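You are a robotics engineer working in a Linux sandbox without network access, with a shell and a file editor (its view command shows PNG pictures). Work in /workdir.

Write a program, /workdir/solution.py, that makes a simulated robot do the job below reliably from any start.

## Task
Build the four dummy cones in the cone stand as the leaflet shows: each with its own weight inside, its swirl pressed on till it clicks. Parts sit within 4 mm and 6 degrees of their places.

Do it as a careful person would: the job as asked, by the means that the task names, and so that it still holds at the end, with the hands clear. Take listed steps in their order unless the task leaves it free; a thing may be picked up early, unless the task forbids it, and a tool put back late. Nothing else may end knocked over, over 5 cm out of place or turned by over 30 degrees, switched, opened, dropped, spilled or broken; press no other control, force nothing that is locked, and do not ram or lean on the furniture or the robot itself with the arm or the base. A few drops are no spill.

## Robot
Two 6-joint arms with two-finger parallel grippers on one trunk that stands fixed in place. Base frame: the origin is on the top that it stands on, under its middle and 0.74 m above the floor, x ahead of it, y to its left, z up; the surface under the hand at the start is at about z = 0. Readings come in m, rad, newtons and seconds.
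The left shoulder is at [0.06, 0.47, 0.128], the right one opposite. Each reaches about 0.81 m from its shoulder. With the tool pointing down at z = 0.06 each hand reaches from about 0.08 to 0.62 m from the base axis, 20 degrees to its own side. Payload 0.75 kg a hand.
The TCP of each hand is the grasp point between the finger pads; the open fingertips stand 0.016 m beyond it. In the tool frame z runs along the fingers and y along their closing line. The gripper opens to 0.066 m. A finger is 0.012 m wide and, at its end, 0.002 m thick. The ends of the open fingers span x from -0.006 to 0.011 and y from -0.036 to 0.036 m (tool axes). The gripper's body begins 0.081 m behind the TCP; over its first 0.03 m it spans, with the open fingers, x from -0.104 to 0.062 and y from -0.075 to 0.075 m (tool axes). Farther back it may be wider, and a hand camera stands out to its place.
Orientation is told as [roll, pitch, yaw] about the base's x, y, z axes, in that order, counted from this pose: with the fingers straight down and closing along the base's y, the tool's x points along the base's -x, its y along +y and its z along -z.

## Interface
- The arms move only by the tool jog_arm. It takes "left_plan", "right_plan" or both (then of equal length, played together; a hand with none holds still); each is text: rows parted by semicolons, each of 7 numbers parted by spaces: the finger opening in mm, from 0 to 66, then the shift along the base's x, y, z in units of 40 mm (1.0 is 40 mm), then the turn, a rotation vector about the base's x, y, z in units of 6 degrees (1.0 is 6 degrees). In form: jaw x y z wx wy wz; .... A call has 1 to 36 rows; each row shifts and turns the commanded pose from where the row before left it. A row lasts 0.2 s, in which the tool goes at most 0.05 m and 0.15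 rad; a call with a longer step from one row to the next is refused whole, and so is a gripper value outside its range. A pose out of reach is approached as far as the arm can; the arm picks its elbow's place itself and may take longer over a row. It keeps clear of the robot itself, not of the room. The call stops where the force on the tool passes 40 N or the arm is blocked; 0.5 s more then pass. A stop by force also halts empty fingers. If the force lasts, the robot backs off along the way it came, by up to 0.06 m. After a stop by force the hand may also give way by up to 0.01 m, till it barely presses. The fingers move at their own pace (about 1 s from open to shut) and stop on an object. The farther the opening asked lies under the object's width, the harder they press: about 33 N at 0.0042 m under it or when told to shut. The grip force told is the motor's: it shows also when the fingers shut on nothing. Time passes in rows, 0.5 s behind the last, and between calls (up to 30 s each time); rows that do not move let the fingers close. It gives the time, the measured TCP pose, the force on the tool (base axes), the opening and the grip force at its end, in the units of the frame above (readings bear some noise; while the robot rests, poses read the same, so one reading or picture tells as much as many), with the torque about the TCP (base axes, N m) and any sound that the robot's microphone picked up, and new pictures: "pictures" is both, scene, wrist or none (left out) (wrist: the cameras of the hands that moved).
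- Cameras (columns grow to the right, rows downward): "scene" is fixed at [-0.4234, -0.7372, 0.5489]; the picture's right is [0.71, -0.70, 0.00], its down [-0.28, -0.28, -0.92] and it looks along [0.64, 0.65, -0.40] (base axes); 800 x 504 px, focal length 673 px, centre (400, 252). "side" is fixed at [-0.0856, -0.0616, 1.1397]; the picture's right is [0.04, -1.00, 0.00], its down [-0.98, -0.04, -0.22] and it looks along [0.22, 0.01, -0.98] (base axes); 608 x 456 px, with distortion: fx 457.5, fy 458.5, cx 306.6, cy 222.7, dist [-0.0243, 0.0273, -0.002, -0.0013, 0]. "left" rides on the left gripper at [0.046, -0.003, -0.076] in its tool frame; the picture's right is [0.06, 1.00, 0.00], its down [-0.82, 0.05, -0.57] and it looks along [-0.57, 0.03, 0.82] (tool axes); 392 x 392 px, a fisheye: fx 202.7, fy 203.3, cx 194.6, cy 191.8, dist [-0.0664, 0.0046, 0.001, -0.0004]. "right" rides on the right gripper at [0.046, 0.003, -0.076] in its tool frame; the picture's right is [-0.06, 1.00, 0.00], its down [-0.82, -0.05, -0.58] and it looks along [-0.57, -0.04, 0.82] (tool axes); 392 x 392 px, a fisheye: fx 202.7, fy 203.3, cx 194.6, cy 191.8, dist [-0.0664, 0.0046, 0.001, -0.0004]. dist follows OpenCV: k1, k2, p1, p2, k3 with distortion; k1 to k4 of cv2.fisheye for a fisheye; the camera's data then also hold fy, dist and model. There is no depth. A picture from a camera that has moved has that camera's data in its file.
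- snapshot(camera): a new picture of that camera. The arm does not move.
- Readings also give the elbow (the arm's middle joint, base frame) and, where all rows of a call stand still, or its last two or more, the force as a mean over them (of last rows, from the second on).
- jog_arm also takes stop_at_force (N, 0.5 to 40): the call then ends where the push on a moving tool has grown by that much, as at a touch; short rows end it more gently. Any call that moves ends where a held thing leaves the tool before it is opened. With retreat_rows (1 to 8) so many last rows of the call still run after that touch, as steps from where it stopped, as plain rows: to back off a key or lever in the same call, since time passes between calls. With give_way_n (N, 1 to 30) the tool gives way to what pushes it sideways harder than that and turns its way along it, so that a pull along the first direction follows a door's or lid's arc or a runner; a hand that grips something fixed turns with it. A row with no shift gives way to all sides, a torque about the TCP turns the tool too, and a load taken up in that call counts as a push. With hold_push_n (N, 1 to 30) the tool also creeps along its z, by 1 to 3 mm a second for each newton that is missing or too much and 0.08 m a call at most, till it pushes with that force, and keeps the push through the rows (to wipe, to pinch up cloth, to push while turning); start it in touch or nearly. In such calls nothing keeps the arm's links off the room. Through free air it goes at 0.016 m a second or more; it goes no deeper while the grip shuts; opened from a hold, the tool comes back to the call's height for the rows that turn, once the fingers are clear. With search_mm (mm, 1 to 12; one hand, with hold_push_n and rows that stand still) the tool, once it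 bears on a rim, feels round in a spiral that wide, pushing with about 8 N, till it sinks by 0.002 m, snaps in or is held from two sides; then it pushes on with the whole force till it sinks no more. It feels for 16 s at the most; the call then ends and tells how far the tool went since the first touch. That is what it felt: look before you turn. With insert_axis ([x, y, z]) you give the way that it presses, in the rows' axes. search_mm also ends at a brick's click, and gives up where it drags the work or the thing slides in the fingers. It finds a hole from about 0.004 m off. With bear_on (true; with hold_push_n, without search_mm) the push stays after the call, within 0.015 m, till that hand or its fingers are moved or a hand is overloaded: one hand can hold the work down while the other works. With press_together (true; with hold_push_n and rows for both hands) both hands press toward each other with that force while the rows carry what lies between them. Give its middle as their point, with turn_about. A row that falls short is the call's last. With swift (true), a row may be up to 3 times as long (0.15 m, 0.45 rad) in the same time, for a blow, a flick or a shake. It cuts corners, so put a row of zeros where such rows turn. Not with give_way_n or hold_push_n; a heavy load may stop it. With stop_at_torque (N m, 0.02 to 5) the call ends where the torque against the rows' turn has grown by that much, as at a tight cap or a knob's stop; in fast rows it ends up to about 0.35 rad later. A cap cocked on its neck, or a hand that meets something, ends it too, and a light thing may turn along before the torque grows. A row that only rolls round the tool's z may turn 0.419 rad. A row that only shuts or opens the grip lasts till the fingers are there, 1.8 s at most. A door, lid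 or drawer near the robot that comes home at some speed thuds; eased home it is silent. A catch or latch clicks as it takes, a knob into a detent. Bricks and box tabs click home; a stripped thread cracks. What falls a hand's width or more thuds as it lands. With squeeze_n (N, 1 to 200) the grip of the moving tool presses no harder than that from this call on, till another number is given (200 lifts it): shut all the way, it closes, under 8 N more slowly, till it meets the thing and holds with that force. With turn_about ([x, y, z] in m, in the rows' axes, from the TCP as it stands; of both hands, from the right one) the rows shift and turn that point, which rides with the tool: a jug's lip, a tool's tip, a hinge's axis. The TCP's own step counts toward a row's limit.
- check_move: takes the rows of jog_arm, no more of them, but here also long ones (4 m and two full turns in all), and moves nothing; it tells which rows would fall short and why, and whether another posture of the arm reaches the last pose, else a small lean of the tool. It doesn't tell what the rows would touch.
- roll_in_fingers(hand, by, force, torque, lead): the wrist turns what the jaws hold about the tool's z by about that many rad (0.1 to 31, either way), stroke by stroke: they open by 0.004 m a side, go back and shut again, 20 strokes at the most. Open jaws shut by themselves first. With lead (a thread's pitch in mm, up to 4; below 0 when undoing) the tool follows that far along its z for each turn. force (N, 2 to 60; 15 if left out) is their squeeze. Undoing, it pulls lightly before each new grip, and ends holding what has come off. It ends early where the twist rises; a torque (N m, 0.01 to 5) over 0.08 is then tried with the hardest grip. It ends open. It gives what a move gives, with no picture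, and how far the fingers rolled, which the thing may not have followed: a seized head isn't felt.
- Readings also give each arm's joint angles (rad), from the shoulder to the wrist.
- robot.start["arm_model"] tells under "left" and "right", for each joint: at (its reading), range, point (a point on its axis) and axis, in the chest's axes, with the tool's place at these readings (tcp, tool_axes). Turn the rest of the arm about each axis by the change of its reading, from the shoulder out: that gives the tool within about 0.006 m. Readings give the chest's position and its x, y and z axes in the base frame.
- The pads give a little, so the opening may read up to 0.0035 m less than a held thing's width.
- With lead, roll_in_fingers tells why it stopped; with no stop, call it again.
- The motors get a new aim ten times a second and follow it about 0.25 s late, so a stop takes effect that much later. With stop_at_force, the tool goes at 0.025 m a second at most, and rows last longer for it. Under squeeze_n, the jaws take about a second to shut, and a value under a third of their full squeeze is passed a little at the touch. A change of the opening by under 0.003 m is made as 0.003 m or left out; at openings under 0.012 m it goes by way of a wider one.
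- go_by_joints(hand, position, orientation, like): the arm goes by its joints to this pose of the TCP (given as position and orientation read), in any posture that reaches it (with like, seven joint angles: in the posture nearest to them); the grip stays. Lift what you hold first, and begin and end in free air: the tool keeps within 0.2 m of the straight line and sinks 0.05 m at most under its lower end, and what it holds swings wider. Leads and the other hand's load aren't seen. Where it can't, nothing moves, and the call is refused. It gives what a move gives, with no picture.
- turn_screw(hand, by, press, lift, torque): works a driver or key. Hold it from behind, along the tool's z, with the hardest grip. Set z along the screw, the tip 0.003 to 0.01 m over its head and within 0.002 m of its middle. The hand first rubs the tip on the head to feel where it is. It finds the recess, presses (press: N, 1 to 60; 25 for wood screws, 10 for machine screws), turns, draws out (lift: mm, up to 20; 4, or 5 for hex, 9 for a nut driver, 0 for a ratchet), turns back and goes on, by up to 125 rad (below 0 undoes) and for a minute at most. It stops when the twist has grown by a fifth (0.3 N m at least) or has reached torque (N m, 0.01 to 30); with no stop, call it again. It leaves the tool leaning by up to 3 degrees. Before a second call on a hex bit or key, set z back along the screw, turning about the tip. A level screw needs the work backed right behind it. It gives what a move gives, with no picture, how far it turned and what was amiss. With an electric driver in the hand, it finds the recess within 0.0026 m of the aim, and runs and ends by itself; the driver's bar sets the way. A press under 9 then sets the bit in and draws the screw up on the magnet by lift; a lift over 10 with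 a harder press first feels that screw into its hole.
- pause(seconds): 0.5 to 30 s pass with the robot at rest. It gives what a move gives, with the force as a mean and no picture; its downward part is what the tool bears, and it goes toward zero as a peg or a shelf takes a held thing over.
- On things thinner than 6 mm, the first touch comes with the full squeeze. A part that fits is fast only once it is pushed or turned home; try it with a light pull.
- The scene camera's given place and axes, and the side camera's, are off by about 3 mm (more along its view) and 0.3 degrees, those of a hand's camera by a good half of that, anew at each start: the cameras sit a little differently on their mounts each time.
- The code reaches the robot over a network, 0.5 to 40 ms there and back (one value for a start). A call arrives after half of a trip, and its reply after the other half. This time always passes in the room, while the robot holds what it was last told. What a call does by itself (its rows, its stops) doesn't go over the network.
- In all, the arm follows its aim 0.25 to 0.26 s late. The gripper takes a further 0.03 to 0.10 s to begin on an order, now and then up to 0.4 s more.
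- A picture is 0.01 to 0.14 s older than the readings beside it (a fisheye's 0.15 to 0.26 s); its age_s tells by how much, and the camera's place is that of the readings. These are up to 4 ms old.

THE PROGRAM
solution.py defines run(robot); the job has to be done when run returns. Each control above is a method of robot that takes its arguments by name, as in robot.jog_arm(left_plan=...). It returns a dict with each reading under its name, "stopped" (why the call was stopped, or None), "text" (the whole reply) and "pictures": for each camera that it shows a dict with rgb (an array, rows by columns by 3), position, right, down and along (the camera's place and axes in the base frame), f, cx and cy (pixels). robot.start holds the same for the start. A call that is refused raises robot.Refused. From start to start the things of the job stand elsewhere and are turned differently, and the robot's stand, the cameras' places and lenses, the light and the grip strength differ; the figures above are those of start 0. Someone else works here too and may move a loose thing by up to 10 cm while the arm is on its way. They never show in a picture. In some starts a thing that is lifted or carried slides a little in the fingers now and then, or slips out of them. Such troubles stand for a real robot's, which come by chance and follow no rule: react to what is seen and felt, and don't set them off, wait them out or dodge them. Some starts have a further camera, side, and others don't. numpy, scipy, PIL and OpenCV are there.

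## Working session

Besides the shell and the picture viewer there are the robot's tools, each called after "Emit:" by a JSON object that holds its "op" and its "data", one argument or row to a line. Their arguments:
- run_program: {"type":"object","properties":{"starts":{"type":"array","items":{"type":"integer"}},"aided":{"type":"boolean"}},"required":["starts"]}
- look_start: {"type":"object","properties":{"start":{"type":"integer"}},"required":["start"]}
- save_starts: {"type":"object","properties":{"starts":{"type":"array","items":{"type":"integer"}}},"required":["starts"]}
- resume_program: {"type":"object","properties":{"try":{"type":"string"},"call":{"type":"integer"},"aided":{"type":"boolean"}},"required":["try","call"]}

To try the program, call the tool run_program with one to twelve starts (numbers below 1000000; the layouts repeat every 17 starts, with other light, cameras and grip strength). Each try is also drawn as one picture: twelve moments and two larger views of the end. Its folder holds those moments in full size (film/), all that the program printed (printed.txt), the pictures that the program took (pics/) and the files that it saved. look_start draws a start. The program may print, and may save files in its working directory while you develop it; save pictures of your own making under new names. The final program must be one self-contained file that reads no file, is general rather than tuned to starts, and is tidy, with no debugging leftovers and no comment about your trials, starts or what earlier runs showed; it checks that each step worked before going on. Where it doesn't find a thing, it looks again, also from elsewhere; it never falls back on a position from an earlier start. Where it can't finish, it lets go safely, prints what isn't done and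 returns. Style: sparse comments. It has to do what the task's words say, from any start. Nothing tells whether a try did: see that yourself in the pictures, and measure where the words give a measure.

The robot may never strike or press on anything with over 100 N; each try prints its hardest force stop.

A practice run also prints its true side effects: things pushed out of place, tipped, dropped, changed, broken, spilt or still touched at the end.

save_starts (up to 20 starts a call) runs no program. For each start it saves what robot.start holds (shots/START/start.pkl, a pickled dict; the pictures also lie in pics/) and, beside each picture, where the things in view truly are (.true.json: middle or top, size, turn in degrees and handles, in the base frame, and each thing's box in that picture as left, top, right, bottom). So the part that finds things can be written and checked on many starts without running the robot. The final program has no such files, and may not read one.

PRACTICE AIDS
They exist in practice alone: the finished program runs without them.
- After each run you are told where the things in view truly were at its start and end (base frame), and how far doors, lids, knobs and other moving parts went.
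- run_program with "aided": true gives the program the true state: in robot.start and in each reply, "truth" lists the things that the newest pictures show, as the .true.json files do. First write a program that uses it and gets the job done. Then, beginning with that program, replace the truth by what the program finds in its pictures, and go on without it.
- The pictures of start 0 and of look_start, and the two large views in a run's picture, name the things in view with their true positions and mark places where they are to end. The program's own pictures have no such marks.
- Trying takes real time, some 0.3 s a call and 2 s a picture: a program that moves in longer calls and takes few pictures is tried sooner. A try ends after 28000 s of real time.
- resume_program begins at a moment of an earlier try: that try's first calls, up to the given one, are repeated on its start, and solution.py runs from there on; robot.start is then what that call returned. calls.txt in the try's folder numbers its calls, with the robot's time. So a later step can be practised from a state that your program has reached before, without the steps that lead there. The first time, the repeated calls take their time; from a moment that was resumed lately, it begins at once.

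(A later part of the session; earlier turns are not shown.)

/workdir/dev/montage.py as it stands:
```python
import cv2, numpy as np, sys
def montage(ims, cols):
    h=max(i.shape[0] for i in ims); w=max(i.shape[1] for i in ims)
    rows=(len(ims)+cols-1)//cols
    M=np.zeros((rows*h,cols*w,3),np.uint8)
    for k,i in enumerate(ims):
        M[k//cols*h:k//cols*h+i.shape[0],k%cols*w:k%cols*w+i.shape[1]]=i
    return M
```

View /workdir/v/a.png

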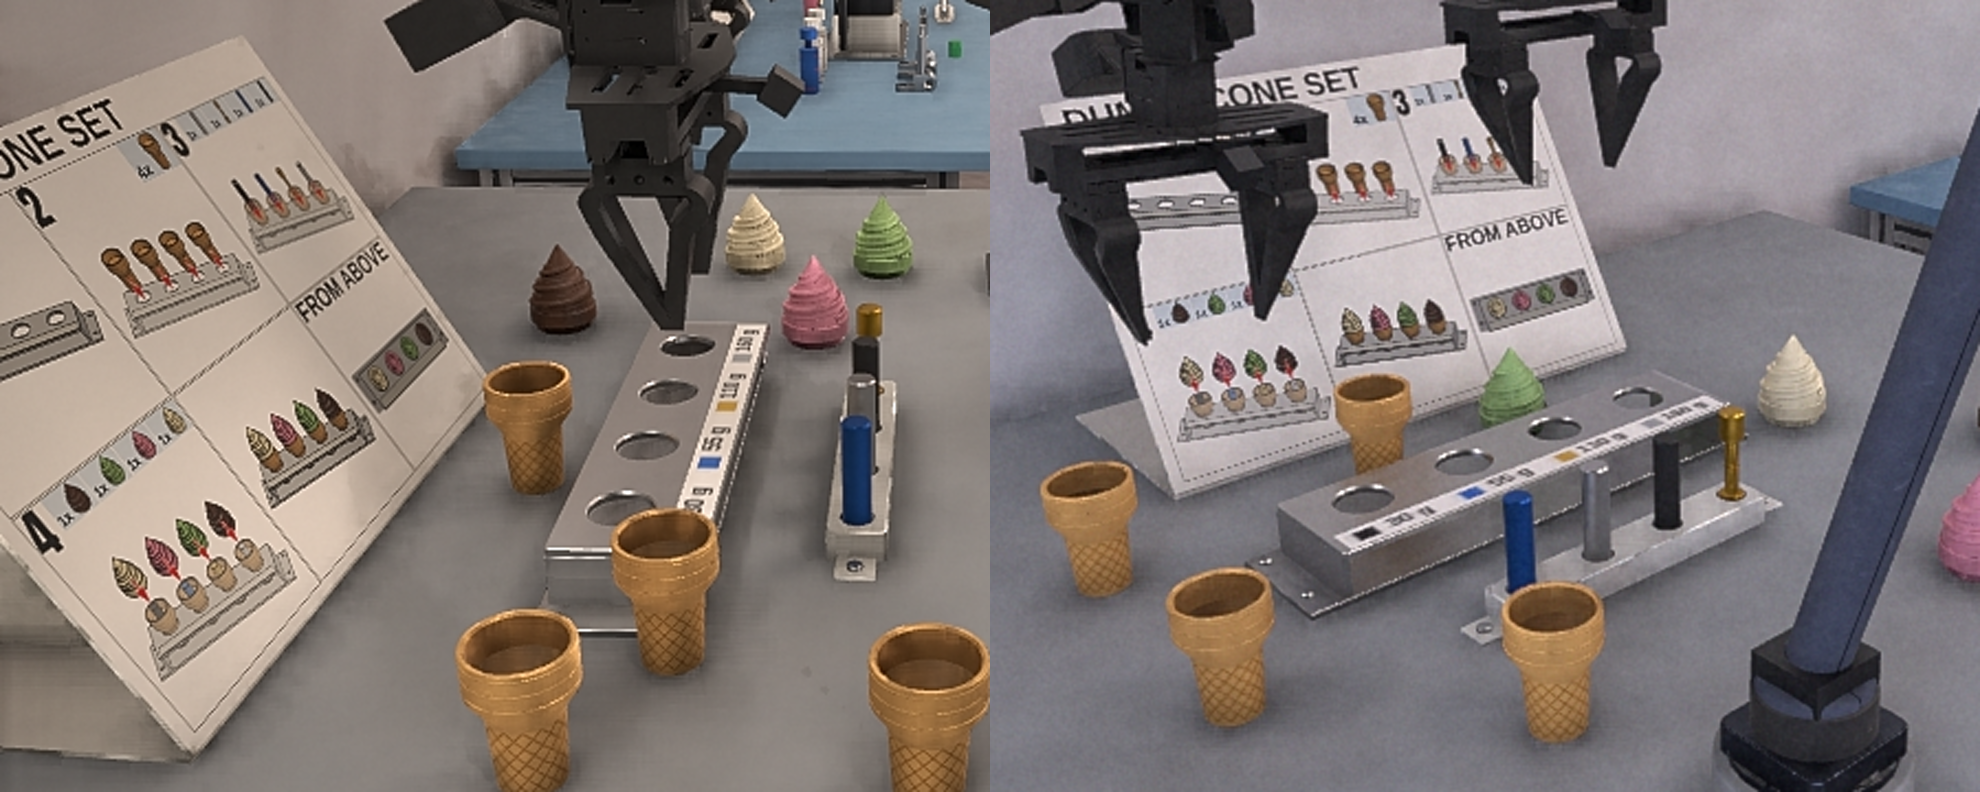

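View /workdir/v/side1.png

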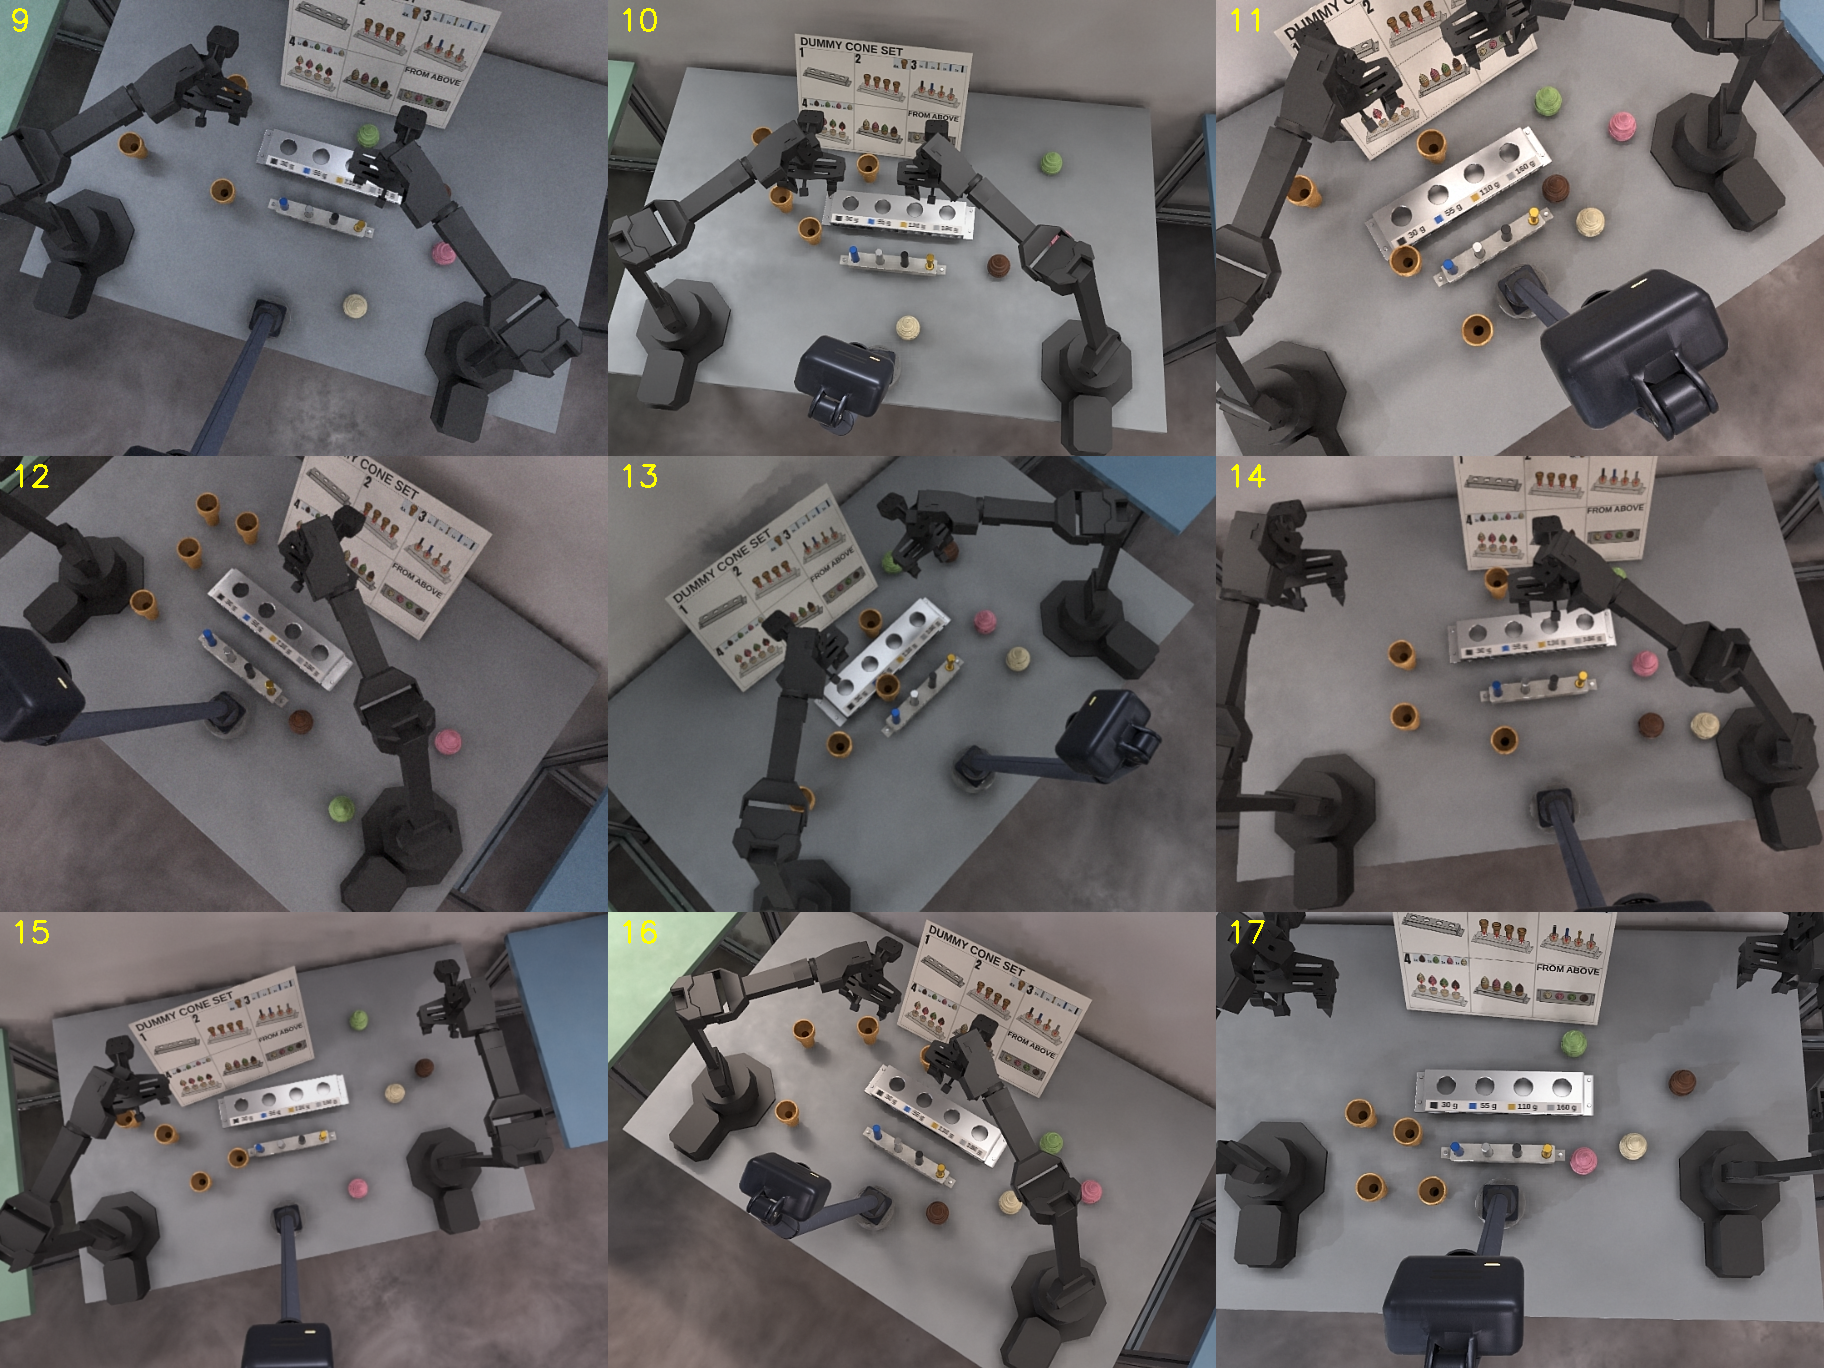

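Emit:
{"op": "look_start", "data": {
  "start": 3
}}

```text
time: 0.0
left_position: [0.3314, 0.1264, 0.2252]
left_orientation: [0.01, 0.005, 0.0]
left_wrist_force: [-0.2, -0.2, 0.2]
left_ft_torque: [0.01, 0.01, -0.01]
left_grip_width: 0.066
left_finger_force: 0.0
left_joint angles: [0.904, 0.284, 0.0, 1.201, -0.002, 1.669, 0.902]
left_elbow: [0.1468, 0.359, 0.3991]
right_position: [0.3694, -0.1967, 0.226]
right_orientation: [-0.009, 0.007, 0.002]
right_wrist_force: [-0.7, -0.2, -0.3]
right_ft_torque: [0.02, 0.01, -0.01]
right_grip_width: 0.066
right_finger_force: 0.0
right_joint angles: [0.724, 0.19, 0.0, 1.332, -0.002, 1.63, 0.723]
right_elbow: [0.146, -0.3941, 0.4111]
chest position: [-0.0, -0.0001, 0.1282]
chest axes: [[1.0, 0.0, 0.0], [0.0, 1.0, 0.0], [0.0, 0.0, 1.0]]
pictures: runs/002_start3/pics/000_scene.png, runs/002_start3/pics/000_right.png, runs/002_start3/pics/000_left.png, runs/002_start3/pics/000_side.png
```

View /workdir/runs/002_start3/pics/000_scene.png

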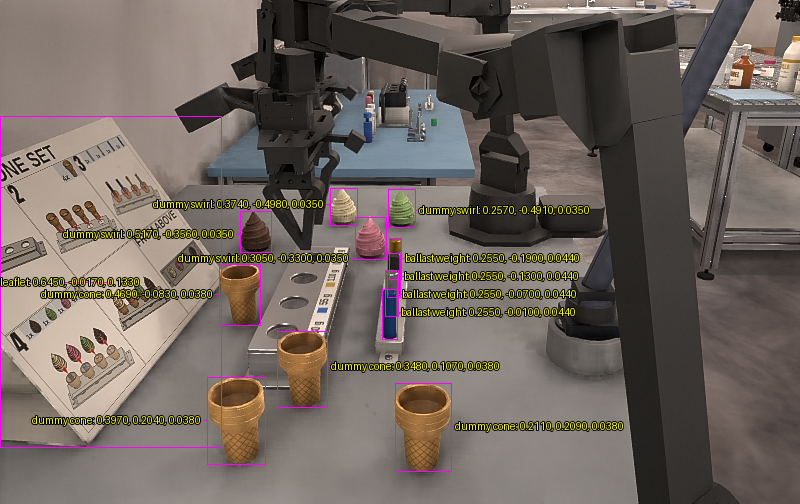

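Emit:
{"op": "save_starts", "data": {
  "starts": [20,21,22,23,24,25,26,27,28,29,1030,2031,3032,40033,50034,600035,700036,800037,900038,123456]
}}

```text
shots/20: start.pkl, pics/000_scene.true.json, pics/000_right.true.json, pics/000_left.true.json, pics/000_side.true.json
shots/21: start.pkl, pics/000_scene.true.json, pics/000_right.true.json, pics/000_left.true.json, pics/000_side.true.json
shots/22: start.pkl, pics/000_scene.true.json, pics/000_right.true.json, pics/000_left.true.json, pics/000_side.true.json
shots/23: start.pkl, pics/000_scene.true.json, pics/000_right.true.json, pics/000_left.true.json, pics/000_side.true.json
shots/24: start.pkl, pics/000_scene.true.json, pics/000_right.true.json, pics/000_left.true.json, pics/000_side.true.json
shots/25: start.pkl, pics/000_scene.true.json, pics/000_right.true.json, pics/000_left.true.json, pics/000_side.true.json
shots/26: start.pkl, pics/000_scene.true.json, pics/000_right.true.json, pics/000_left.true.json, pics/000_side.true.json
shots/27: start.pkl, pics/000_scene.true.json, pics/000_right.true.json, pics/000_left.true.json, pics/000_side.true.json
shots/28: start.pkl, pics/000_scene.true.json, pics/000_right.true.json, pics/000_left.true.json, pics/000_side.true.json
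shots/29: start.pkl, pics/000_scene.true.json, pics/000_right.true.json, pics/000_left.true.json, pics/000_side.true.json
shots/1030: start.pkl, pics/000_scene.true.json, pics/000_right.true.json, pics/000_left.true.json, pics/000_side.true.json
shots/2031: start.pkl, pics/000_scene.true.json, pics/000_right.true.json, pics/000_left.true.json, pics/000_side.true.json
shots/3032: start.pkl, pics/000_scene.true.json, pics/000_right.true.json, pics/000_left.true.json, pics/000_side.true.json
shots/40033: start.pkl, pics/000_scene.true.json, pics/000_right.true.json, pics/000_left.true.json, pics/000_side.true.json
shots/50034: start.pkl, pics/000_scene.true.json, pics/000_right.true.json, pics/000_left.true.json, pics/000_side.true.json
shots/600035: start.pkl, pics/000_scene.true.json, pics/000_right.true.json, pics/000_left.true.json, pics/000_side.true.json
shots/700036: start.pkl, pics/000_scene.true.json, pics/000_right.true.json, pics/000_left.true.json, pics/000_side.true.json
shots/800037: start.pkl, pics/000_scene.true.json, pics/000_right.true.json, pics/000_left.true.json, pics/000_side.true.json
shots/900038: start.pkl, pics/000_scene.true.json, pics/000_right.true.json, pics/000_left.true.json, pics/000_side.true.json
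shots/123456: start.pkl, pics/000_scene.true.json, pics/000_right.true.json, pics/000_left.true.json, pics/000_side.true.json
```

```bash
cd /workdir; cat > dev/base0.py <<'E'
import numpy as np, pickle, time
from scipy.spatial.transform import Rotation as Rot
LOG=[]
def rec(tag,r):
    LOG.append((tag,r)); return r
def save():
    pickle.dump(LOG,open('log.pkl','wb'))
class Arm:
    def __init__(s,robot,h):
        s.robot=robot; s.h=h; s.r=robot.start
    def pose(s):
        return np.array(s.r[s.h+'_position']), Rot.from_euler('xyz',s.r[s.h+'_orientation'])
    def jog(s,d,w=(0,0,0),jaw=66,step=0.03,n=None,still=0,tag='',**kw):
        d=np.array(d,float); w=np.array(w,float)
        if n is None: n=int(max(1,np.ceil(np.linalg.norm(d)/step),np.ceil(np.linalg.norm(w)/0.12)))
        row=' '.join('%.5f'%v for v in [jaw,*(d/n/0.04),*(np.degrees(w)/n/6)])
        rows=[row]*n+['%.3f 0 0 0 0 0 0'%jaw]*still
        t=time.time()
        s.r=rec((s.h,tag),s.robot.jog_arm(**{s.h+'_plan':';'.join(rows)},**kw))
        print(tag,'t',s.r['time'],'d',d.round(4),'->',s.r[s.h+'_position'],s.r[s.h+'_orientation'],'F',s.r[s.h+'_wrist_force'],'g',s.r[s.h+'_grip_width'],s.r[s.h+'_finger_force'],s.r['stopped'],'real %.1f'%(time.time()-t))
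        return s.r
    def go(s,p,e=(0,0,0),**kw):
        p0,R0=s.pose()
        return s.jog(np.array(p)-p0,(Rot.from_euler('xyz',e)*R0.inv()).as_rotvec(),**kw)
E
cat dev/base0.py > solution.py; cat >> solution.py <<'E'
def run(robot):
    rec(('both','start'),robot.start)
    L=Arm(robot,'left'); R=Arm(robot,'right')
    R.go([0.3,-0.40,0.25],pictures='wrist')
    print(R.r['text']); print(R.r.keys())
    for i in range(3): L.jog([0,0,0])
    for i in range(4): L.jog([0.001,0,0])
    for i in range(4): L.jog([-0.001,0,0])
    for i in range(4): L.jog([0,0,0.002])
    for i in range(4): L.jog([0,0,-0.002])
    for i in range(4): L.jog([0,0.002,0])
    for i in range(4): L.jog([0,-0.002,0])
    for p,e in [((0.33,0.1,0.2),(0,0,0)),((0.348,0.107,0.12),(0,0,0)),((0.33,0.0,0.2),(0,0,0)),((0.33,-0.1,0.2),(0,0,0)),((0.38,-0.06,0.12),(0,0,0)),((0.255,-0.07,0.13),(0,0,0)),((0.255,-0.19,0.13),(0,0,0)),((0.33,-0.1,0.2),(0,0,-0.8)),((0.33,-0.1,0.2),(0,0,-1.57)),((0.42,-0.05,0.25),(0,-0.4,0)),((0.25,0.3,0.25),(0,0,0))]:
        L.go(p,e,pictures='wrist',still=2)
    for p,e in [((0.305,-0.33,0.2),(0,0,0)),((0.305,-0.33,0.11),(0,0,0)),((0.22,-0.33,0.06),(0,0,0)),((0.22,-0.33,0.2),(0,0,0)),((0.33,-0.15,0.2),(0,0,0.8)),((0.3,-0.47,0.25),(0,0,0))]:
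        R.go(p,e,pictures='wrist',still=2)
    rec(('both','scene'),robot.snapshot(camera='scene'))
    r=rec(('both','side'),robot.snapshot(camera='side'))
    print(r['text'], r.keys())
    save()
E
```

```text
(no output)
```

Emit:
{"op": "run_program", "data": {
  "starts": [3],
  "aided": true
}}

```text
start 3: the program ran to its end; ended at 49 s after 47 calls; force stops 0; side effects: none; picture: runs/004_start3/film.png
truly, at the start (base frame, m): dummy cone middle [0.211, 0.209, 0.038], turned 19.0 degrees; ballast weight middle [0.255, -0.13, 0.044], turned -90.0 degrees; dummy cone middle [0.469, -0.083, 0.038], turned 156.0 degrees; ballast weight middle [0.255, -0.01, 0.044], turned -90.0 degrees; dummy cone middle [0.348, 0.107, 0.038], turned 143.0 degrees; ballast weight middle [0.255, -0.19, 0.044], turned -90.0 degrees; dummy cone middle [0.397, 0.204, 0.038], turned -169.0 degrees; ballast weight middle [0.255, -0.07, 0.044], turned -90.0 degrees; dummy swirl middle [0.374, -0.498, 0.035], turned 35.0 degrees; dummy swirl middle [0.305, -0.33, 0.035], turned 137.0 degrees; dummy swirl middle [0.257, -0.491, 0.035], turned 28.0 degrees; dummy swirl middle [0.517, -0.356, 0.035], turned -90.0 degrees; leaflet middle [0.645, -0.017, 0.133], turned -94.0 degrees
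truly, at the end (base frame, m): dummy cone middle [0.211, 0.209, 0.038], turned 19.0 degrees; ballast weight middle [0.255, -0.13, 0.044], turned -90.0 degrees; dummy cone middle [0.469, -0.083, 0.038], turned 156.0 degrees; ballast weight middle [0.255, -0.01, 0.044], turned -90.0 degrees; dummy cone middle [0.348, 0.107, 0.038], turned 143.0 degrees; ballast weight middle [0.255, -0.19, 0.044], turned -90.0 degrees; dummy cone middle [0.397, 0.204, 0.038], turned -169.0 degrees; ballast weight middle [0.255, -0.07, 0.044], turned -90.0 degrees; dummy swirl middle [0.374, -0.498, 0.035], turned 35.0 degrees; dummy swirl middle [0.305, -0.33, 0.035], turned 137.0 degrees; dummy swirl middle [0.257, -0.491, 0.035], turned 28.0 degrees; dummy swirl middle [0.517, -0.356, 0.035], turned -90.0 degrees
.014, -0.002] F [-1.8, 2.6, -3.6] g 0.066 0.0 None real 0.7
 t 21.4 d [ 0.    -0.002  0.   ] -> [0.3315, 0.1281, 0.2228] [0.014, 0.011, 0.0] F [-1.6, 3.2, -3.7] g 0.066 0.2 None real 0.6
 t 22.8 d [-0.0015 -0.0281 -0.0228] -> [0.3286, 0.1014, 0.2056] [-0.004, -0.009, 0.002] F [-4.1, 6.4, -1.4] g 0.066 0.1 None real 2.3
 t 24.3 d [ 0.0194  0.0056 -0.0856] -> [0.3482, 0.1043, 0.1257] [-0.009, -0.004, 0.002] F [0.0, -1.8, 2.7] g 0.066 0.1 None real 3.1
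 t 26.3 d [-0.0182 -0.1043  0.0743] -> [0.3325, -0.0015, 0.196] [-0.007, -0.005, -0.007] F [-0.3, 0.8, 0.5] g 0.066 0.1 None real 2.7
 t 27.1 d [-0.0025 -0.0985  0.004 ] -> [0.3324, -0.0015, 0.1957] [-0.005, -0.005, -0.007] F [-0.4, -0.2, 1.5] g 0.066 0.1 None real 1.7
 t 27.8 d [ 0.0476 -0.0585 -0.0757] -> [0.3326, -0.002, 0.1898] [0.005, 0.002, -0.007] F [-1.3, 3.3, -0.9] g 0.066 0.0 None real 1.6
 t 29.4 d [-0.0776 -0.068  -0.0598] -> [0.262, -0.0628, 0.1336] [0.002, -0.002, 0.002] F [0.6, -1.2, 0.8] g 0.066 0.2 None real 3.3
 t 30.1 d [-0.007  -0.1272 -0.0036] -> [0.2619, -0.0632, 0.133] [0.0, -0.002, 0.002] F [-2.3, 4.4, 0.2] g 0.066 0.0 None real 1.7
 t 30.8 d [ 0.0681 -0.0368  0.067 ] -> [0.2618, -0.0633, 0.132] [0.002, -0.002, -0.005] F [0.7, -0.8, 0.5] g 0.066 0.0 None real 1.7
 t 31.6 d [ 0.0682 -0.0367  0.068 ] -> [0.2616, -0.0627, 0.1366] [-0.003, -0.003, -0.065] F [-1.9, 3.4, 0.2] g 0.066 0.0 None real 1.9
 t 32.4 d [0.1584 0.0127 0.1134] -> [0.2631, -0.0619, 0.1378] [-0.003, -0.003, -0.066] F [-0.3, 2.1, 1.2] g 0.066 0.0 None real 1.8
 t 36.0 d [-0.0131  0.3619  0.1122] -> [0.2566, 0.2995, 0.2501] [0.0, 0.004, 0.002] F [3.4, -3.1, 2.2] g 0.066 0.1 None real 3.8
 t 37.5 d [ 0.0027  0.0682 -0.0497] -> [0.3015, -0.3327, 0.2085] [0.014, -0.019, 0.0] F [1.6, 0.3, 2.7] g 0.066 0.1 None real 2.7
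 t 39.2 d [ 0.0035  0.0027 -0.0985] -> [0.3074, -0.3293, 0.1098] [0.002, -0.003, 0.0] F [1.2, 0.4, 2.8] g 0.066 0.0 None real 2.3
 t 41.0 d [-0.0874 -0.0007 -0.0498] -> [0.2184, -0.3303, 0.0558] [-0.017, 0.019, 0.004] F [4.6, 3.1, -0.4] g 0.066 0.0 None real 4.4
 t 42.9 d [0.0016 0.0003 0.1442] -> [0.2187, -0.3318, 0.1953] [-0.01, 0.013, 0.002] F [-0.2, -1.1, -4.8] g 0.066 0.0 None real 2.7
 t 45.4 d [0.1113 0.1818 0.0047] -> [0.3306, -0.1514, 0.2018] [0.021, -0.02, 0.787] F [-4.3, -6.7, -2.6] g 0.066 0.1 None real 6.3
 t 48.5 d [-0.0306 -0.3186  0.0482] -> [0.3031, -0.465, 0.2502] [0.009, 0.016, 0.012] F [3.8, 0.7, 0.8] g 0.066 0.1 None real 3.7
taken dict_keys(['stopped', 'text', 'taken', 'truth', 'pictures'])
```

```bash
cd /workdir; ls runs/004_start3 runs/004_start3/pics | head -40; head -60 runs/004_start3/printed.txt | cut -c1-200; python3 - <<'E'
import pickle
L=pickle.load(open('runs/004_start3/log.pkl','rb'))
for i,(t,r) in enumerate(L):
    x=[l for l in r['text'].split('\n') if not l.startswith(('left_','right_','chest','time'))]
    if x: print(i,t,x)
E
```

```text
runs/004_start3:
calls.txt
film
film.png
log.pkl
pics
printed.txt
solution.py

runs/004_start3/pics:
000_left.json
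000_left.png
000_right.json
000_right.png
000_scene.json
000_scene.png
000_side.json
000_side.png
001_right.json
001_right.png
032_left.json
032_left.png
034_left.json
034_left.png
035_left.json
035_left.png
036_left.json
036_left.png
037_left.json
037_left.png
039_left.json
039_left.png
040_left.json
040_left.png
041_left.json
041_left.png
042_left.json
042_left.png
043_left.json
043_left.png
 t 2.3 d [-0.0694 -0.2033  0.024 ] -> [0.3023, -0.3982, 0.2497] [0.002, 0.004, -0.003] F [4.3, 1.8, 2.3] g 0.066 0.1 None real 5.0
time: 2.3
left_position: [0.3313, 0.1263, 0.2256]
left_orientation: [0.009, 0.007, 0.0]
left_wrist_force: [-3.2, 3.1, -2.3]
left_ft_torque: [-0.08, -0.12, 0.04]
left_grip_width: 0.066
left_finger_force: 0.0
left_joint angles: [0.902, 0.284, 0.0, 1.199, 0.0, 1.67, 0.902]
left_elbow: [0.1468, 0.359, 0.3991]
right_position: [0.3023, -0.3982, 0.2497]
right_orientation: [0.002, 0.004, -0.003]
right_wrist_force: [4.3, 1.8, 2.3]
right_ft_torque: [-0.02, -0.15, -0.01]
right_grip_width: 0.066
right_finger_force: 0.1
right_joint angles: [0.286, -0.347, 0.0, 1.854, 0.003, 1.637, 0.288]
right_elbow: [0.0159, -0.4828, 0.4299]
right joints allow a turn about the tool's z of: [2.793, -3.316]
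chest position: [-0.0, -0.0001, 0.1282]
chest axes: [[1.0, 0.0, 0.0], [0.0, 1.0, 0.0], [0.0, 0.0, 1.0]]
dict_keys(['stopped', 'text', 'time', 'left_position', 'left_orientation', 'left_wrist_force', 'left_ft_torque', 'left_grip_width', 'left_finger_force', 'left_joint angles', 'left_elbow', 'right_posit
 t 3.0 d [0. 0. 0.] -> [0.3313, 0.1263, 0.2257] [0.009, 0.007, 0.0] F [-2.8, 2.7, -1.5] g 0.066 0.3 None real 0.6
 t 3.7 d [0. 0. 0.] -> [0.3313, 0.1263, 0.2257] [0.009, 0.007, 0.0] F [-0.8, 1.6, -1.1] g 0.066 0.1 None real 0.6
 t 4.4 d [0. 0. 0.] -> [0.3314, 0.1264, 0.2261] [0.009, 0.007, 0.0] F [-1.2, 2.5, -1.8] g 0.066 0.1 None real 0.6
 t 5.1 d [0.001 0.    0.   ] -> [0.3319, 0.1268, 0.2261] [0.009, 0.007, 0.0] F [-0.8, 0.8, -0.7] g 0.066 0.1 None real 0.6
 t 5.8 d [0.001 0.    0.   ] -> [0.3319, 0.1268, 0.2262] [0.009, 0.007, 0.0] F [-2.1, 3.1, -2.1] g 0.066 0.1 None real 1.5
 t 6.5 d [0.001 0.    0.   ] -> [0.3323, 0.127, 0.2264] [0.009, 0.005, 0.0] F [-3.9, 5.0, -3.0] g 0.066 0.0 None real 0.6
 t 7.2 d [0.001 0.    0.   ] -> [0.3336, 0.1278, 0.2267] [0.007, 0.005, 0.0] F [-4.1, 4.5, -3.6] g 0.066 0.0 None real 0.6
 t 8.0 d [-0.001  0.     0.   ] -> [0.334, 0.1275, 0.2276] [0.005, 0.004, 0.0] F [-2.7, 4.8, -3.3] g 0.066 0.1 None real 0.6
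 t 8.7 d [-0.001  0.     0.   ] -> [0.334, 0.1275, 0.2276] [0.005, 0.004, 0.0] F [-0.6, 1.3, -0.2] g 0.066 0.0 None real 0.6
 t 9.4 d [-0.001  0.     0.   ] -> [0.3335, 0.1271, 0.2275] [0.005, 0.004, 0.0] F [1.0, -0.2, 1.2] g 0.066 0.1 None real 0.6
 t 10.1 d [-0.001  0.     0.   ] -> [0.3335, 0.1271, 0.2275] [0.007, 0.005, 0.0] F [2.0, -2.2, 0.9] g 0.066 0.0 None real 0.7
 t 10.8 d [0.    0.    0.002] -> [0.3325, 0.1275, 0.2274] [0.011, 0.007, 0.0] F [-3.5, 3.9, -3.5] g 0.066 0.1 None real 0.7
 t 11.5 d [0.    0.    0.002] -> [0.3321, 0.1277, 0.2287] [0.012, 0.009, 0.0] F [-3.0, 4.2, -2.6] g 0.066 0.0 None real 1.4
 t 12.2 d [0.    0.    0.002] -> [0.3319, 0.1272, 0.2314] [0.009, 0.007, 0.0] F [-3.2, 4.9, -3.4] g 0.066 0.1 None real 0.6
 t 12.9 d [0.    0.    0.002] -> [0.3317, 0.1274, 0.2328] [0.011, 0.007, 0.0] F [-3.3, 4.2, -4.4] g 0.066 0.2 None real 0.6
 t 13.6 d [ 0.     0.    -0.002] -> [0.3317, 0.1274, 0.2329] [0.009, 0.007, 0.0] F [-1.6, 2.2, -0.3] g 0.066 0.1 None real 0.7
 t 14.3 d [ 0.     0.    -0.002] -> [0.332, 0.127, 0.2328] [0.007, 0.005, 0.0] F [1.1, -1.1, 2.4] g 0.066 0.1 None real 0.6
 t 15.1 d [ 0.     0.    -0.002] -> [0.3321, 0.1269, 0.2295] [0.009, 0.007, 0.0] F [2.2, -2.4, 2.9] g 0.066 0.1 None real 0.6
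 t 15.8 d [ 0.     0.    -0.002] -> [0.332, 0.1269, 0.2277] [0.009, 0.007, 0.0] F [1.6, -2.9, 2.9] g 0.066 0.1 None real 0.6
 t 16.5 d [0.    0.002 0.   ] -> [0.3313, 0.1279, 0.2247] [0.014, 0.012, 0.0] F [3.1, -2.5, 2.0] g 0.066 0.1 None real 0.6
 t 17.2 d [0.    0.002 0.   ] -> [0.3316, 0.1289, 0.2223] [0.017, 0.014, 0.0] F [3.6, -5.6, 3.1] g 0.066 0.1 None real 1.4
 t 17.9 d [0.    0.002 0.   ] -> [0.3322, 0.1304, 0.2214] [0.021, 0.018, 0.0] F [3.7, -6.1, 3.1] g 0.066 0.1 None real 0.6
 t 18.6 d [0.    0.002 0.   ] -> [0.332, 0.1321, 0.2175] [0.026, 0.021, 0.0] F [5.9, -6.7, 1.4] g 0.066 0.1 None real 0.6
 t 19.3 d [ 0.    -0.002  0.   ] -> [0.3321, 0.1322, 0.2175] [0.026, 0.021, 0.0] F [2.8, -1.8, 0.0] g 0.066 0.1 None real 0.7
 t 20.0 d [ 0.    -0.002  0.   ] -> [0.3324, 0.1323, 0.2182] [0.024, 0.021, 0.0] F [-1.7, 2.4, -3.0] g 0.066 0.1 None real 0.6
 t 20.7 d [ 0.    -0.002  0.   ] -> [0.3323, 0.13, 0.2209] [0.017, 0.014, -0.002] F [-1.8, 2.6, -3.6] g 0.066 0.0 None real 0.7
 t 21.4 d [ 0.    -0.002  0.   ] -> [0.3315, 0.1281, 0.2228] [0.014, 0.011, 0.0] F [-1.6, 3.2, -3.7] g 0.066 0.2 None real 0.6
 t 22.8 d [-0.0015 -0.0281 -0.0228] -> [0.3286, 0.1014, 0.2056] [-0.004, -0.009, 0.002] F [-4.1, 6.4, -1.4] g 0.066 0.1 None real 2.3
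 t 24.3 d [ 0.0194  0.0056 -0.0856] -> [0.3482, 0.1043, 0.1257] [-0.009, -0.004, 0.002] F [0.0, -1.8, 2.7] g 0.066 0.1 None real 3.1
 t 26.3 d [-0.0182 -0.1043  0.0743] -> [0.3325, -0.0015, 0.196] [-0.007, -0.005, -0.007] F [-0.3, 0.8, 0.5] g 0.066 0.1 None real 2.7
 t 27.1 d [-0.0025 -0.0985  0.004 ] -> [0.3324, -0.0015, 0.1957] [-0.005, -0.005, -0.007] F [-0.4, -0.2, 1.5] g 0.066 0.1 None real 1.7
 t 27.8 d [ 0.0476 -0.0585 -0.0757] -> [0.3326, -0.002, 0.1898] [0.005, 0.002, -0.007] F [-1.3, 3.3, -0.9] g 0.066 0.0 None real 1.6
 t 29.4 d [-0.0776 -0.068  -0.0598] -> [0.262, -0.0628, 0.1336] [0.002, -0.002, 0.002] F [0.6, -1.2, 0.8] g 0.066 0.2 None real 3.3
 t 30.1 d [-0.007  -0.1272 -0.0036] -> [0.2619, -0.0632, 0.133] [0.0, -0.002, 0.002] F [-2.3, 4.4, 0.2] g 0.066 0.0 None real 1.7
 t 30.8 d [ 0.0681 -0.0368  0.067 ] -> [0.2618, -0.0633, 0.132] [0.002, -0.002, -0.005] F [0.7, -0.8, 0.5] g 0.066 0.0 None real 1.7
 t 31.6 d [ 0.0682 -0.0367  0.068 ] -> [0.2616, -0.0627, 0.1366] [-0.003, -0.003, -0.065] F [-1.9, 3.4, 0.2] g 0.066 0.0 None real 1.9
 t 32.4 d [0.1584 0.0127 0.1134] -> [0.2631, -0.0619, 0.1378] [-0.003, -0.003, -0.066] F [-0.3, 2.1, 1.2] g 0.066 0.0 None real 1.8
 t 36.0 d [-0.0131  0.3619  0.1122] -> [0.2566, 0.2995, 0.2501] [0.0, 0.004, 0.002] F [3.4, -3.1, 2.2] g 0.066 0.1 None real 3.8
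1 ('right', '') ["right joints allow a turn about the tool's z of: [2.793, -3.316]"]
2 ('left', '') ["left joints allow a turn about the tool's z of: [3.84, -2.094]"]
3 ('left', '') ["left joints allow a turn about the tool's z of: [3.84, -2.094]"]
4 ('left', '') ["left joints allow a turn about the tool's z of: [3.84, -2.094]"]
5 ('left', '') ["left joints allow a turn about the tool's z of: [3.84, -2.094]"]
6 ('left', '') ["left joints allow a turn about the tool's z of: [3.84, -2.094]"]
7 ('left', '') ["left joints allow a turn about the tool's z of: [3.84, -2.094]"]
8 ('left', '') ["left joints allow a turn about the tool's z of: [3.84, -2.094]"]
9 ('left', '') ["left joints allow a turn about the tool's z of: [3.84, -2.094]"]
10 ('left', '') ["left joints allow a turn about the tool's z of: [3.84, -2.094]"]
11 ('left', '') ["left joints allow a turn about the tool's z of: [3.84, -2.094]"]
12 ('left', '') ["left joints allow a turn about the tool's z of: [3.84, -2.094]"]
13 ('left', '') ["left joints allow a turn about the tool's z of: [3.84, -2.094]"]
14 ('left', '') ["left joints allow a turn about the tool's z of: [3.84, -2.094]"]
15 ('left', '') ["left joints allow a turn about the tool's z of: [3.84, -2.094]"]
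16 ('left', '') ["left joints allow a turn about the tool's z of: [3.84, -2.094]"]
17 ('left', '') ["left joints allow a turn about the tool's z of: [3.84, -2.094]"]
18 ('left', '') ["left joints allow a turn about the tool's z of: [3.84, -2.094]"]
19 ('left', '') ["left joints allow a turn about the tool's z of: [3.84, -2.094]"]
20 ('left', '') ["left joints allow a turn about the tool's z of: [3.84, -2.094]"]
21 ('left', '') ["left joints allow a turn about the tool's z of: [3.84, -2.094]"]
22 ('left', '') ["left joints allow a turn about the tool's z of: [3.84, -2.094]"]
23 ('left', '') ["left joints allow a turn about the tool's z of: [3.84, -2.094]"]
24 ('left', '') ["left joints allow a turn about the tool's z of: [3.84, -2.094]"]
25 ('left', '') ["left joints allow a turn about the tool's z of: [3.84, -2.094]"]
26 ('left', '') ["left joints allow a turn about the tool's z of: [3.84, -2.094]"]
27 ('left', '') ["left joints allow a turn about the tool's z of: [3.84, -2.094]"]
28 ('left', '') ["left joints allow a turn about the tool's z of: [3.84, -2.094]"]
29 ('left', '') ["left joints allow a turn about the tool's z of: [4.014, -2.094]"]
30 ('left', '') ["left joints allow a turn about the tool's z of: [3.84, -2.094]"]
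31 ('left', '') ["left joints allow a turn about the tool's z of: [4.014, -1.92]"]
32 ('left', '') ['left hand out of reach, approached as far as the arm can: row 1 (row 1: the arm is stretched; short by 0.024 m and 0.0 rad)', "left joints allow a turn about the tool's z of: [4.014, -1.92]"]
33 ('left', '') ['left hand out of reach, approached as far as the arm can: row 1 (row 1: the arm is stretched; short by 0.023 m and 0.0 rad)', "left joints allow a turn about the tool's z of: [4.014, -1.92]"]
34 ('left', '') ['left hand out of reach, approached as far as the arm can: row 4 (row 4: the arm is stretched; short by 0.01 m and 0.0 rad)', "left joints allow a turn about the tool's z of: [4.189, -1.745]"]
35 ('left', '') ['left hand out of reach, approached as far as the arm can: row 1 (row 1: the arm is stretched; short by 0.025 m and 0.0 rad)', "left joints allow a turn about the tool's z of: [4.189, -1.745]"]
36 ('left', '') ['left hand out of reach, approached as far as the arm can: row 1 (row 1: the arm is stretched; short by 0.014 m and 0.105 rad)', "left joints allow a turn about the tool's z of: [4.189, -1.745]"]
37 ('left', '') ['left hand out of reach, approached as far as the arm can: row 1 (row 1: the arm is stretched; short by 0.006 m and 0.052 rad)', "left joints allow a turn about the tool's z of: [4.189, -1.92]"]
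38 ('left', '') ['left hand out of reach, approached as far as the arm can: row 1 (row 1: the arm is stretched; short by 0.025 m and 0.052 rad)', "left joints allow a turn about the tool's z of: [4.189, -1.92]"]
39 ('left', '') ["left joints allow a turn about the tool's z of: [3.665, -2.269]"]
40 ('right', '') ["right joints allow a turn about the tool's z of: [2.443, -3.491]"]
41 ('right', '') ["right joints allow a turn about the tool's z of: [2.443, -3.491]"]
42 ('right', '') ["right joints allow a turn about the tool's z of: [2.269, -3.665]"]
43 ('right', '') ["right joints allow a turn about the tool's z of: [2.269, -3.665]"]
44 ('right', '') ["right joints allow a turn about the tool's z of: [2.967, -2.967]"]
45 ('right', '') ["right joints allow a turn about the tool's z of: [2.967, -2.967]"]
46 ('both', 'scene') ['taken']
47 ('both', 'side') ['taken']
```

```bash
cd /workdir; cat > dev/show.py <<'E'
import sys,pickle; sys.path.insert(0,'/workdir/dev')
from montage import *
def show(run,idx=None,cols=4,scale=1.0,out='/workdir/v/a.png'):
    L=pickle.load(open(f'{run}/log.pkl','rb'))
    ims=[]
    for i,(t,r) in enumerate(L):
        if idx is not None and i not in idx: continue
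        for c,p in (r.get('pictures') or {}).items():
            if c in('left','right'):
                im=cv2.resize(p['rgb'][...,::-1],None,fx=scale,fy=scale,interpolation=cv2.INTER_CUBIC)
                cv2.putText(im,f'{i} {t[1]}',(5,15),0,0.5,(0,255,255),1); ims.append(im)
    cv2.imwrite(out,montage(ims,cols))
if __name__=='__main__':
    show(sys.argv[1],eval(sys.argv[2]),int(sys.argv[3]),float(sys.argv[4]))
E
python3 dev/show.py runs/004_start3 "[29,30,31,34,41,42,44,39]" 4 1.25
```

```text
(no output)
```

View /workdir/v/a.png

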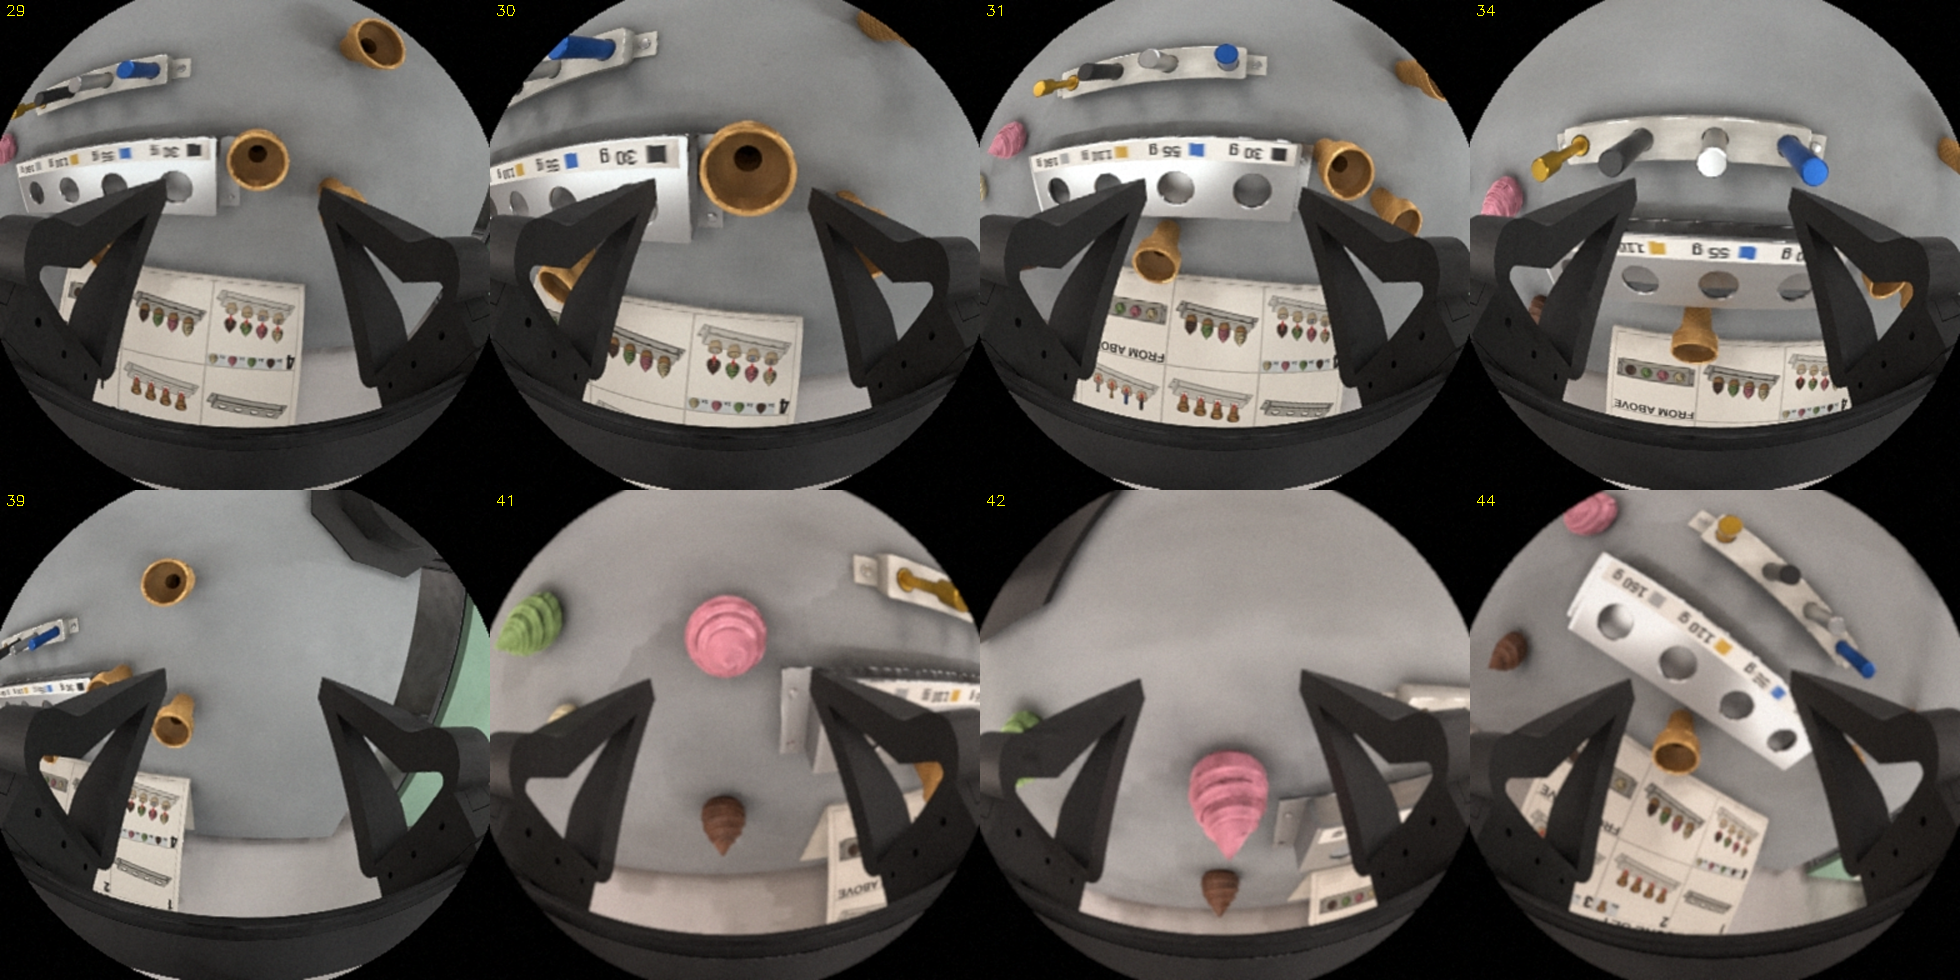

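```bash
cd /workdir; cat > dev/cam.py <<'E'
import numpy as np, cv2, pickle, json, glob
class Cam:
    def __init__(s,p):
        s.rgb=p['rgb']; s.p=np.array(p['position'],float)
        R=np.array([p['right'],p['down'],p['along']],float).T
        U,_,V=np.linalg.svd(R); s.R=U@V
        s.f=np.array([p['f'],p.get('fy',p['f'])]); s.c=np.array([p['cx'],p['cy']])
        s.model=p.get('model'); s.k=np.array(p.get('dist',[0]*5),float)
    def proj_c(s,X):
        if s.model=='fisheye':
            r=np.hypot(X[...,0],X[...,1])+1e-12; t=np.arctan2(r,X[...,2]); t2=t*t; k=s.k
            d=t*(1+t2*(k[0]+t2*(k[1]+t2*(k[2]+t2*k[3]))))
            return X[...,:2]*(d/r)[...,None]*s.f+s.c
        x=X[...,0]/X[...,2]; y=X[...,1]/X[...,2]; k1,k2,p1,p2,k3=s.k; r2=x*x+y*y
        g=1+r2*(k1+r2*(k2+r2*k3))
        return np.stack([x*g+2*p1*x*y+p2*(r2+2*x*x),y*g+p1*(r2+2*y*y)+2*p2*x*y],-1)*s.f+s.c
    def proj(s,X): return s.proj_c((np.asarray(X,float)-s.p)@s.R)
    def sample(s,X,interp=cv2.INTER_CUBIC):
        u=s.proj(X).astype(np.float32)
        return cv2.remap(s.rgb,u[...,0],u[...,1],interp)
def start(s): return pickle.load(open(f'/workdir/shots/{s}/start.pkl','rb'))
def truth(s):
    T={}
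    for f in glob.glob(f'/workdir/shots/{s}/pics/*.true.json'):
        for t in json.load(open(f))['things']: T[(t['name'],tuple(t['centre']))]=t
    return list(T.values())
E
python3 - <<'E'
import sys; sys.path.insert(0,'dev')
from cam import *; from montage import *
import os
best={}
for s in os.listdir('shots'):
    c=Cam(start(s)['pictures']['scene'])
    for t in json.load(open(f'shots/{s}/pics/000_scene.true.json'))['things']:
        P=np.array(t['centre']); d=np.linalg.norm(P-c.p); el=np.degrees(np.arcsin((c.p[2]-P[2])/d))
        b=t['box']
        if b[3]<500: best.setdefault(t['name'],[]).append((d/c.f[0]*1000*(1+el/60),el,s,P))
ims=[]
for n in ['dummy cone','dummy swirl','ballast weight']:
    for sc,el,s,P in sorted(best[n],key=lambda x:x[0])[:4]:
        print(n,sc,el,s,P)
        c=Cam(start(s)['pictures']['scene'])
        v=P-c.p; v[2]=0; v/=np.linalg.norm(v); r=np.array([v[1],-v[0],0])
        a,z=np.meshgrid(np.arange(-240,240)/6000,np.arange(560,-60,-1)/6000)
        X=np.array([P[0],P[1],0])+a[...,None]*r+z[...,None]*np.array([0,0,1])
        im=c.sample(X)[...,::-1].copy()
        for zz in range(0,100,10):
            cv2.line(im,(0,560-zz*6),(30,560-zz*6),(0,255,255)); cv2.putText(im,str(zz),(32,564-zz*6),0,0.4,(0,255,255))
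        for aa in range(-30,40,10): cv2.line(im,(240+aa*6,600),(240+aa*6,620),(0,255,255))
        ims.append(im)
cv2.imwrite('v/a.png',montage(ims,4))
E
```

```text
Traceback (most recent call last):
  File "<stdin>", line 9, in <module>
KeyError: 'box'
```

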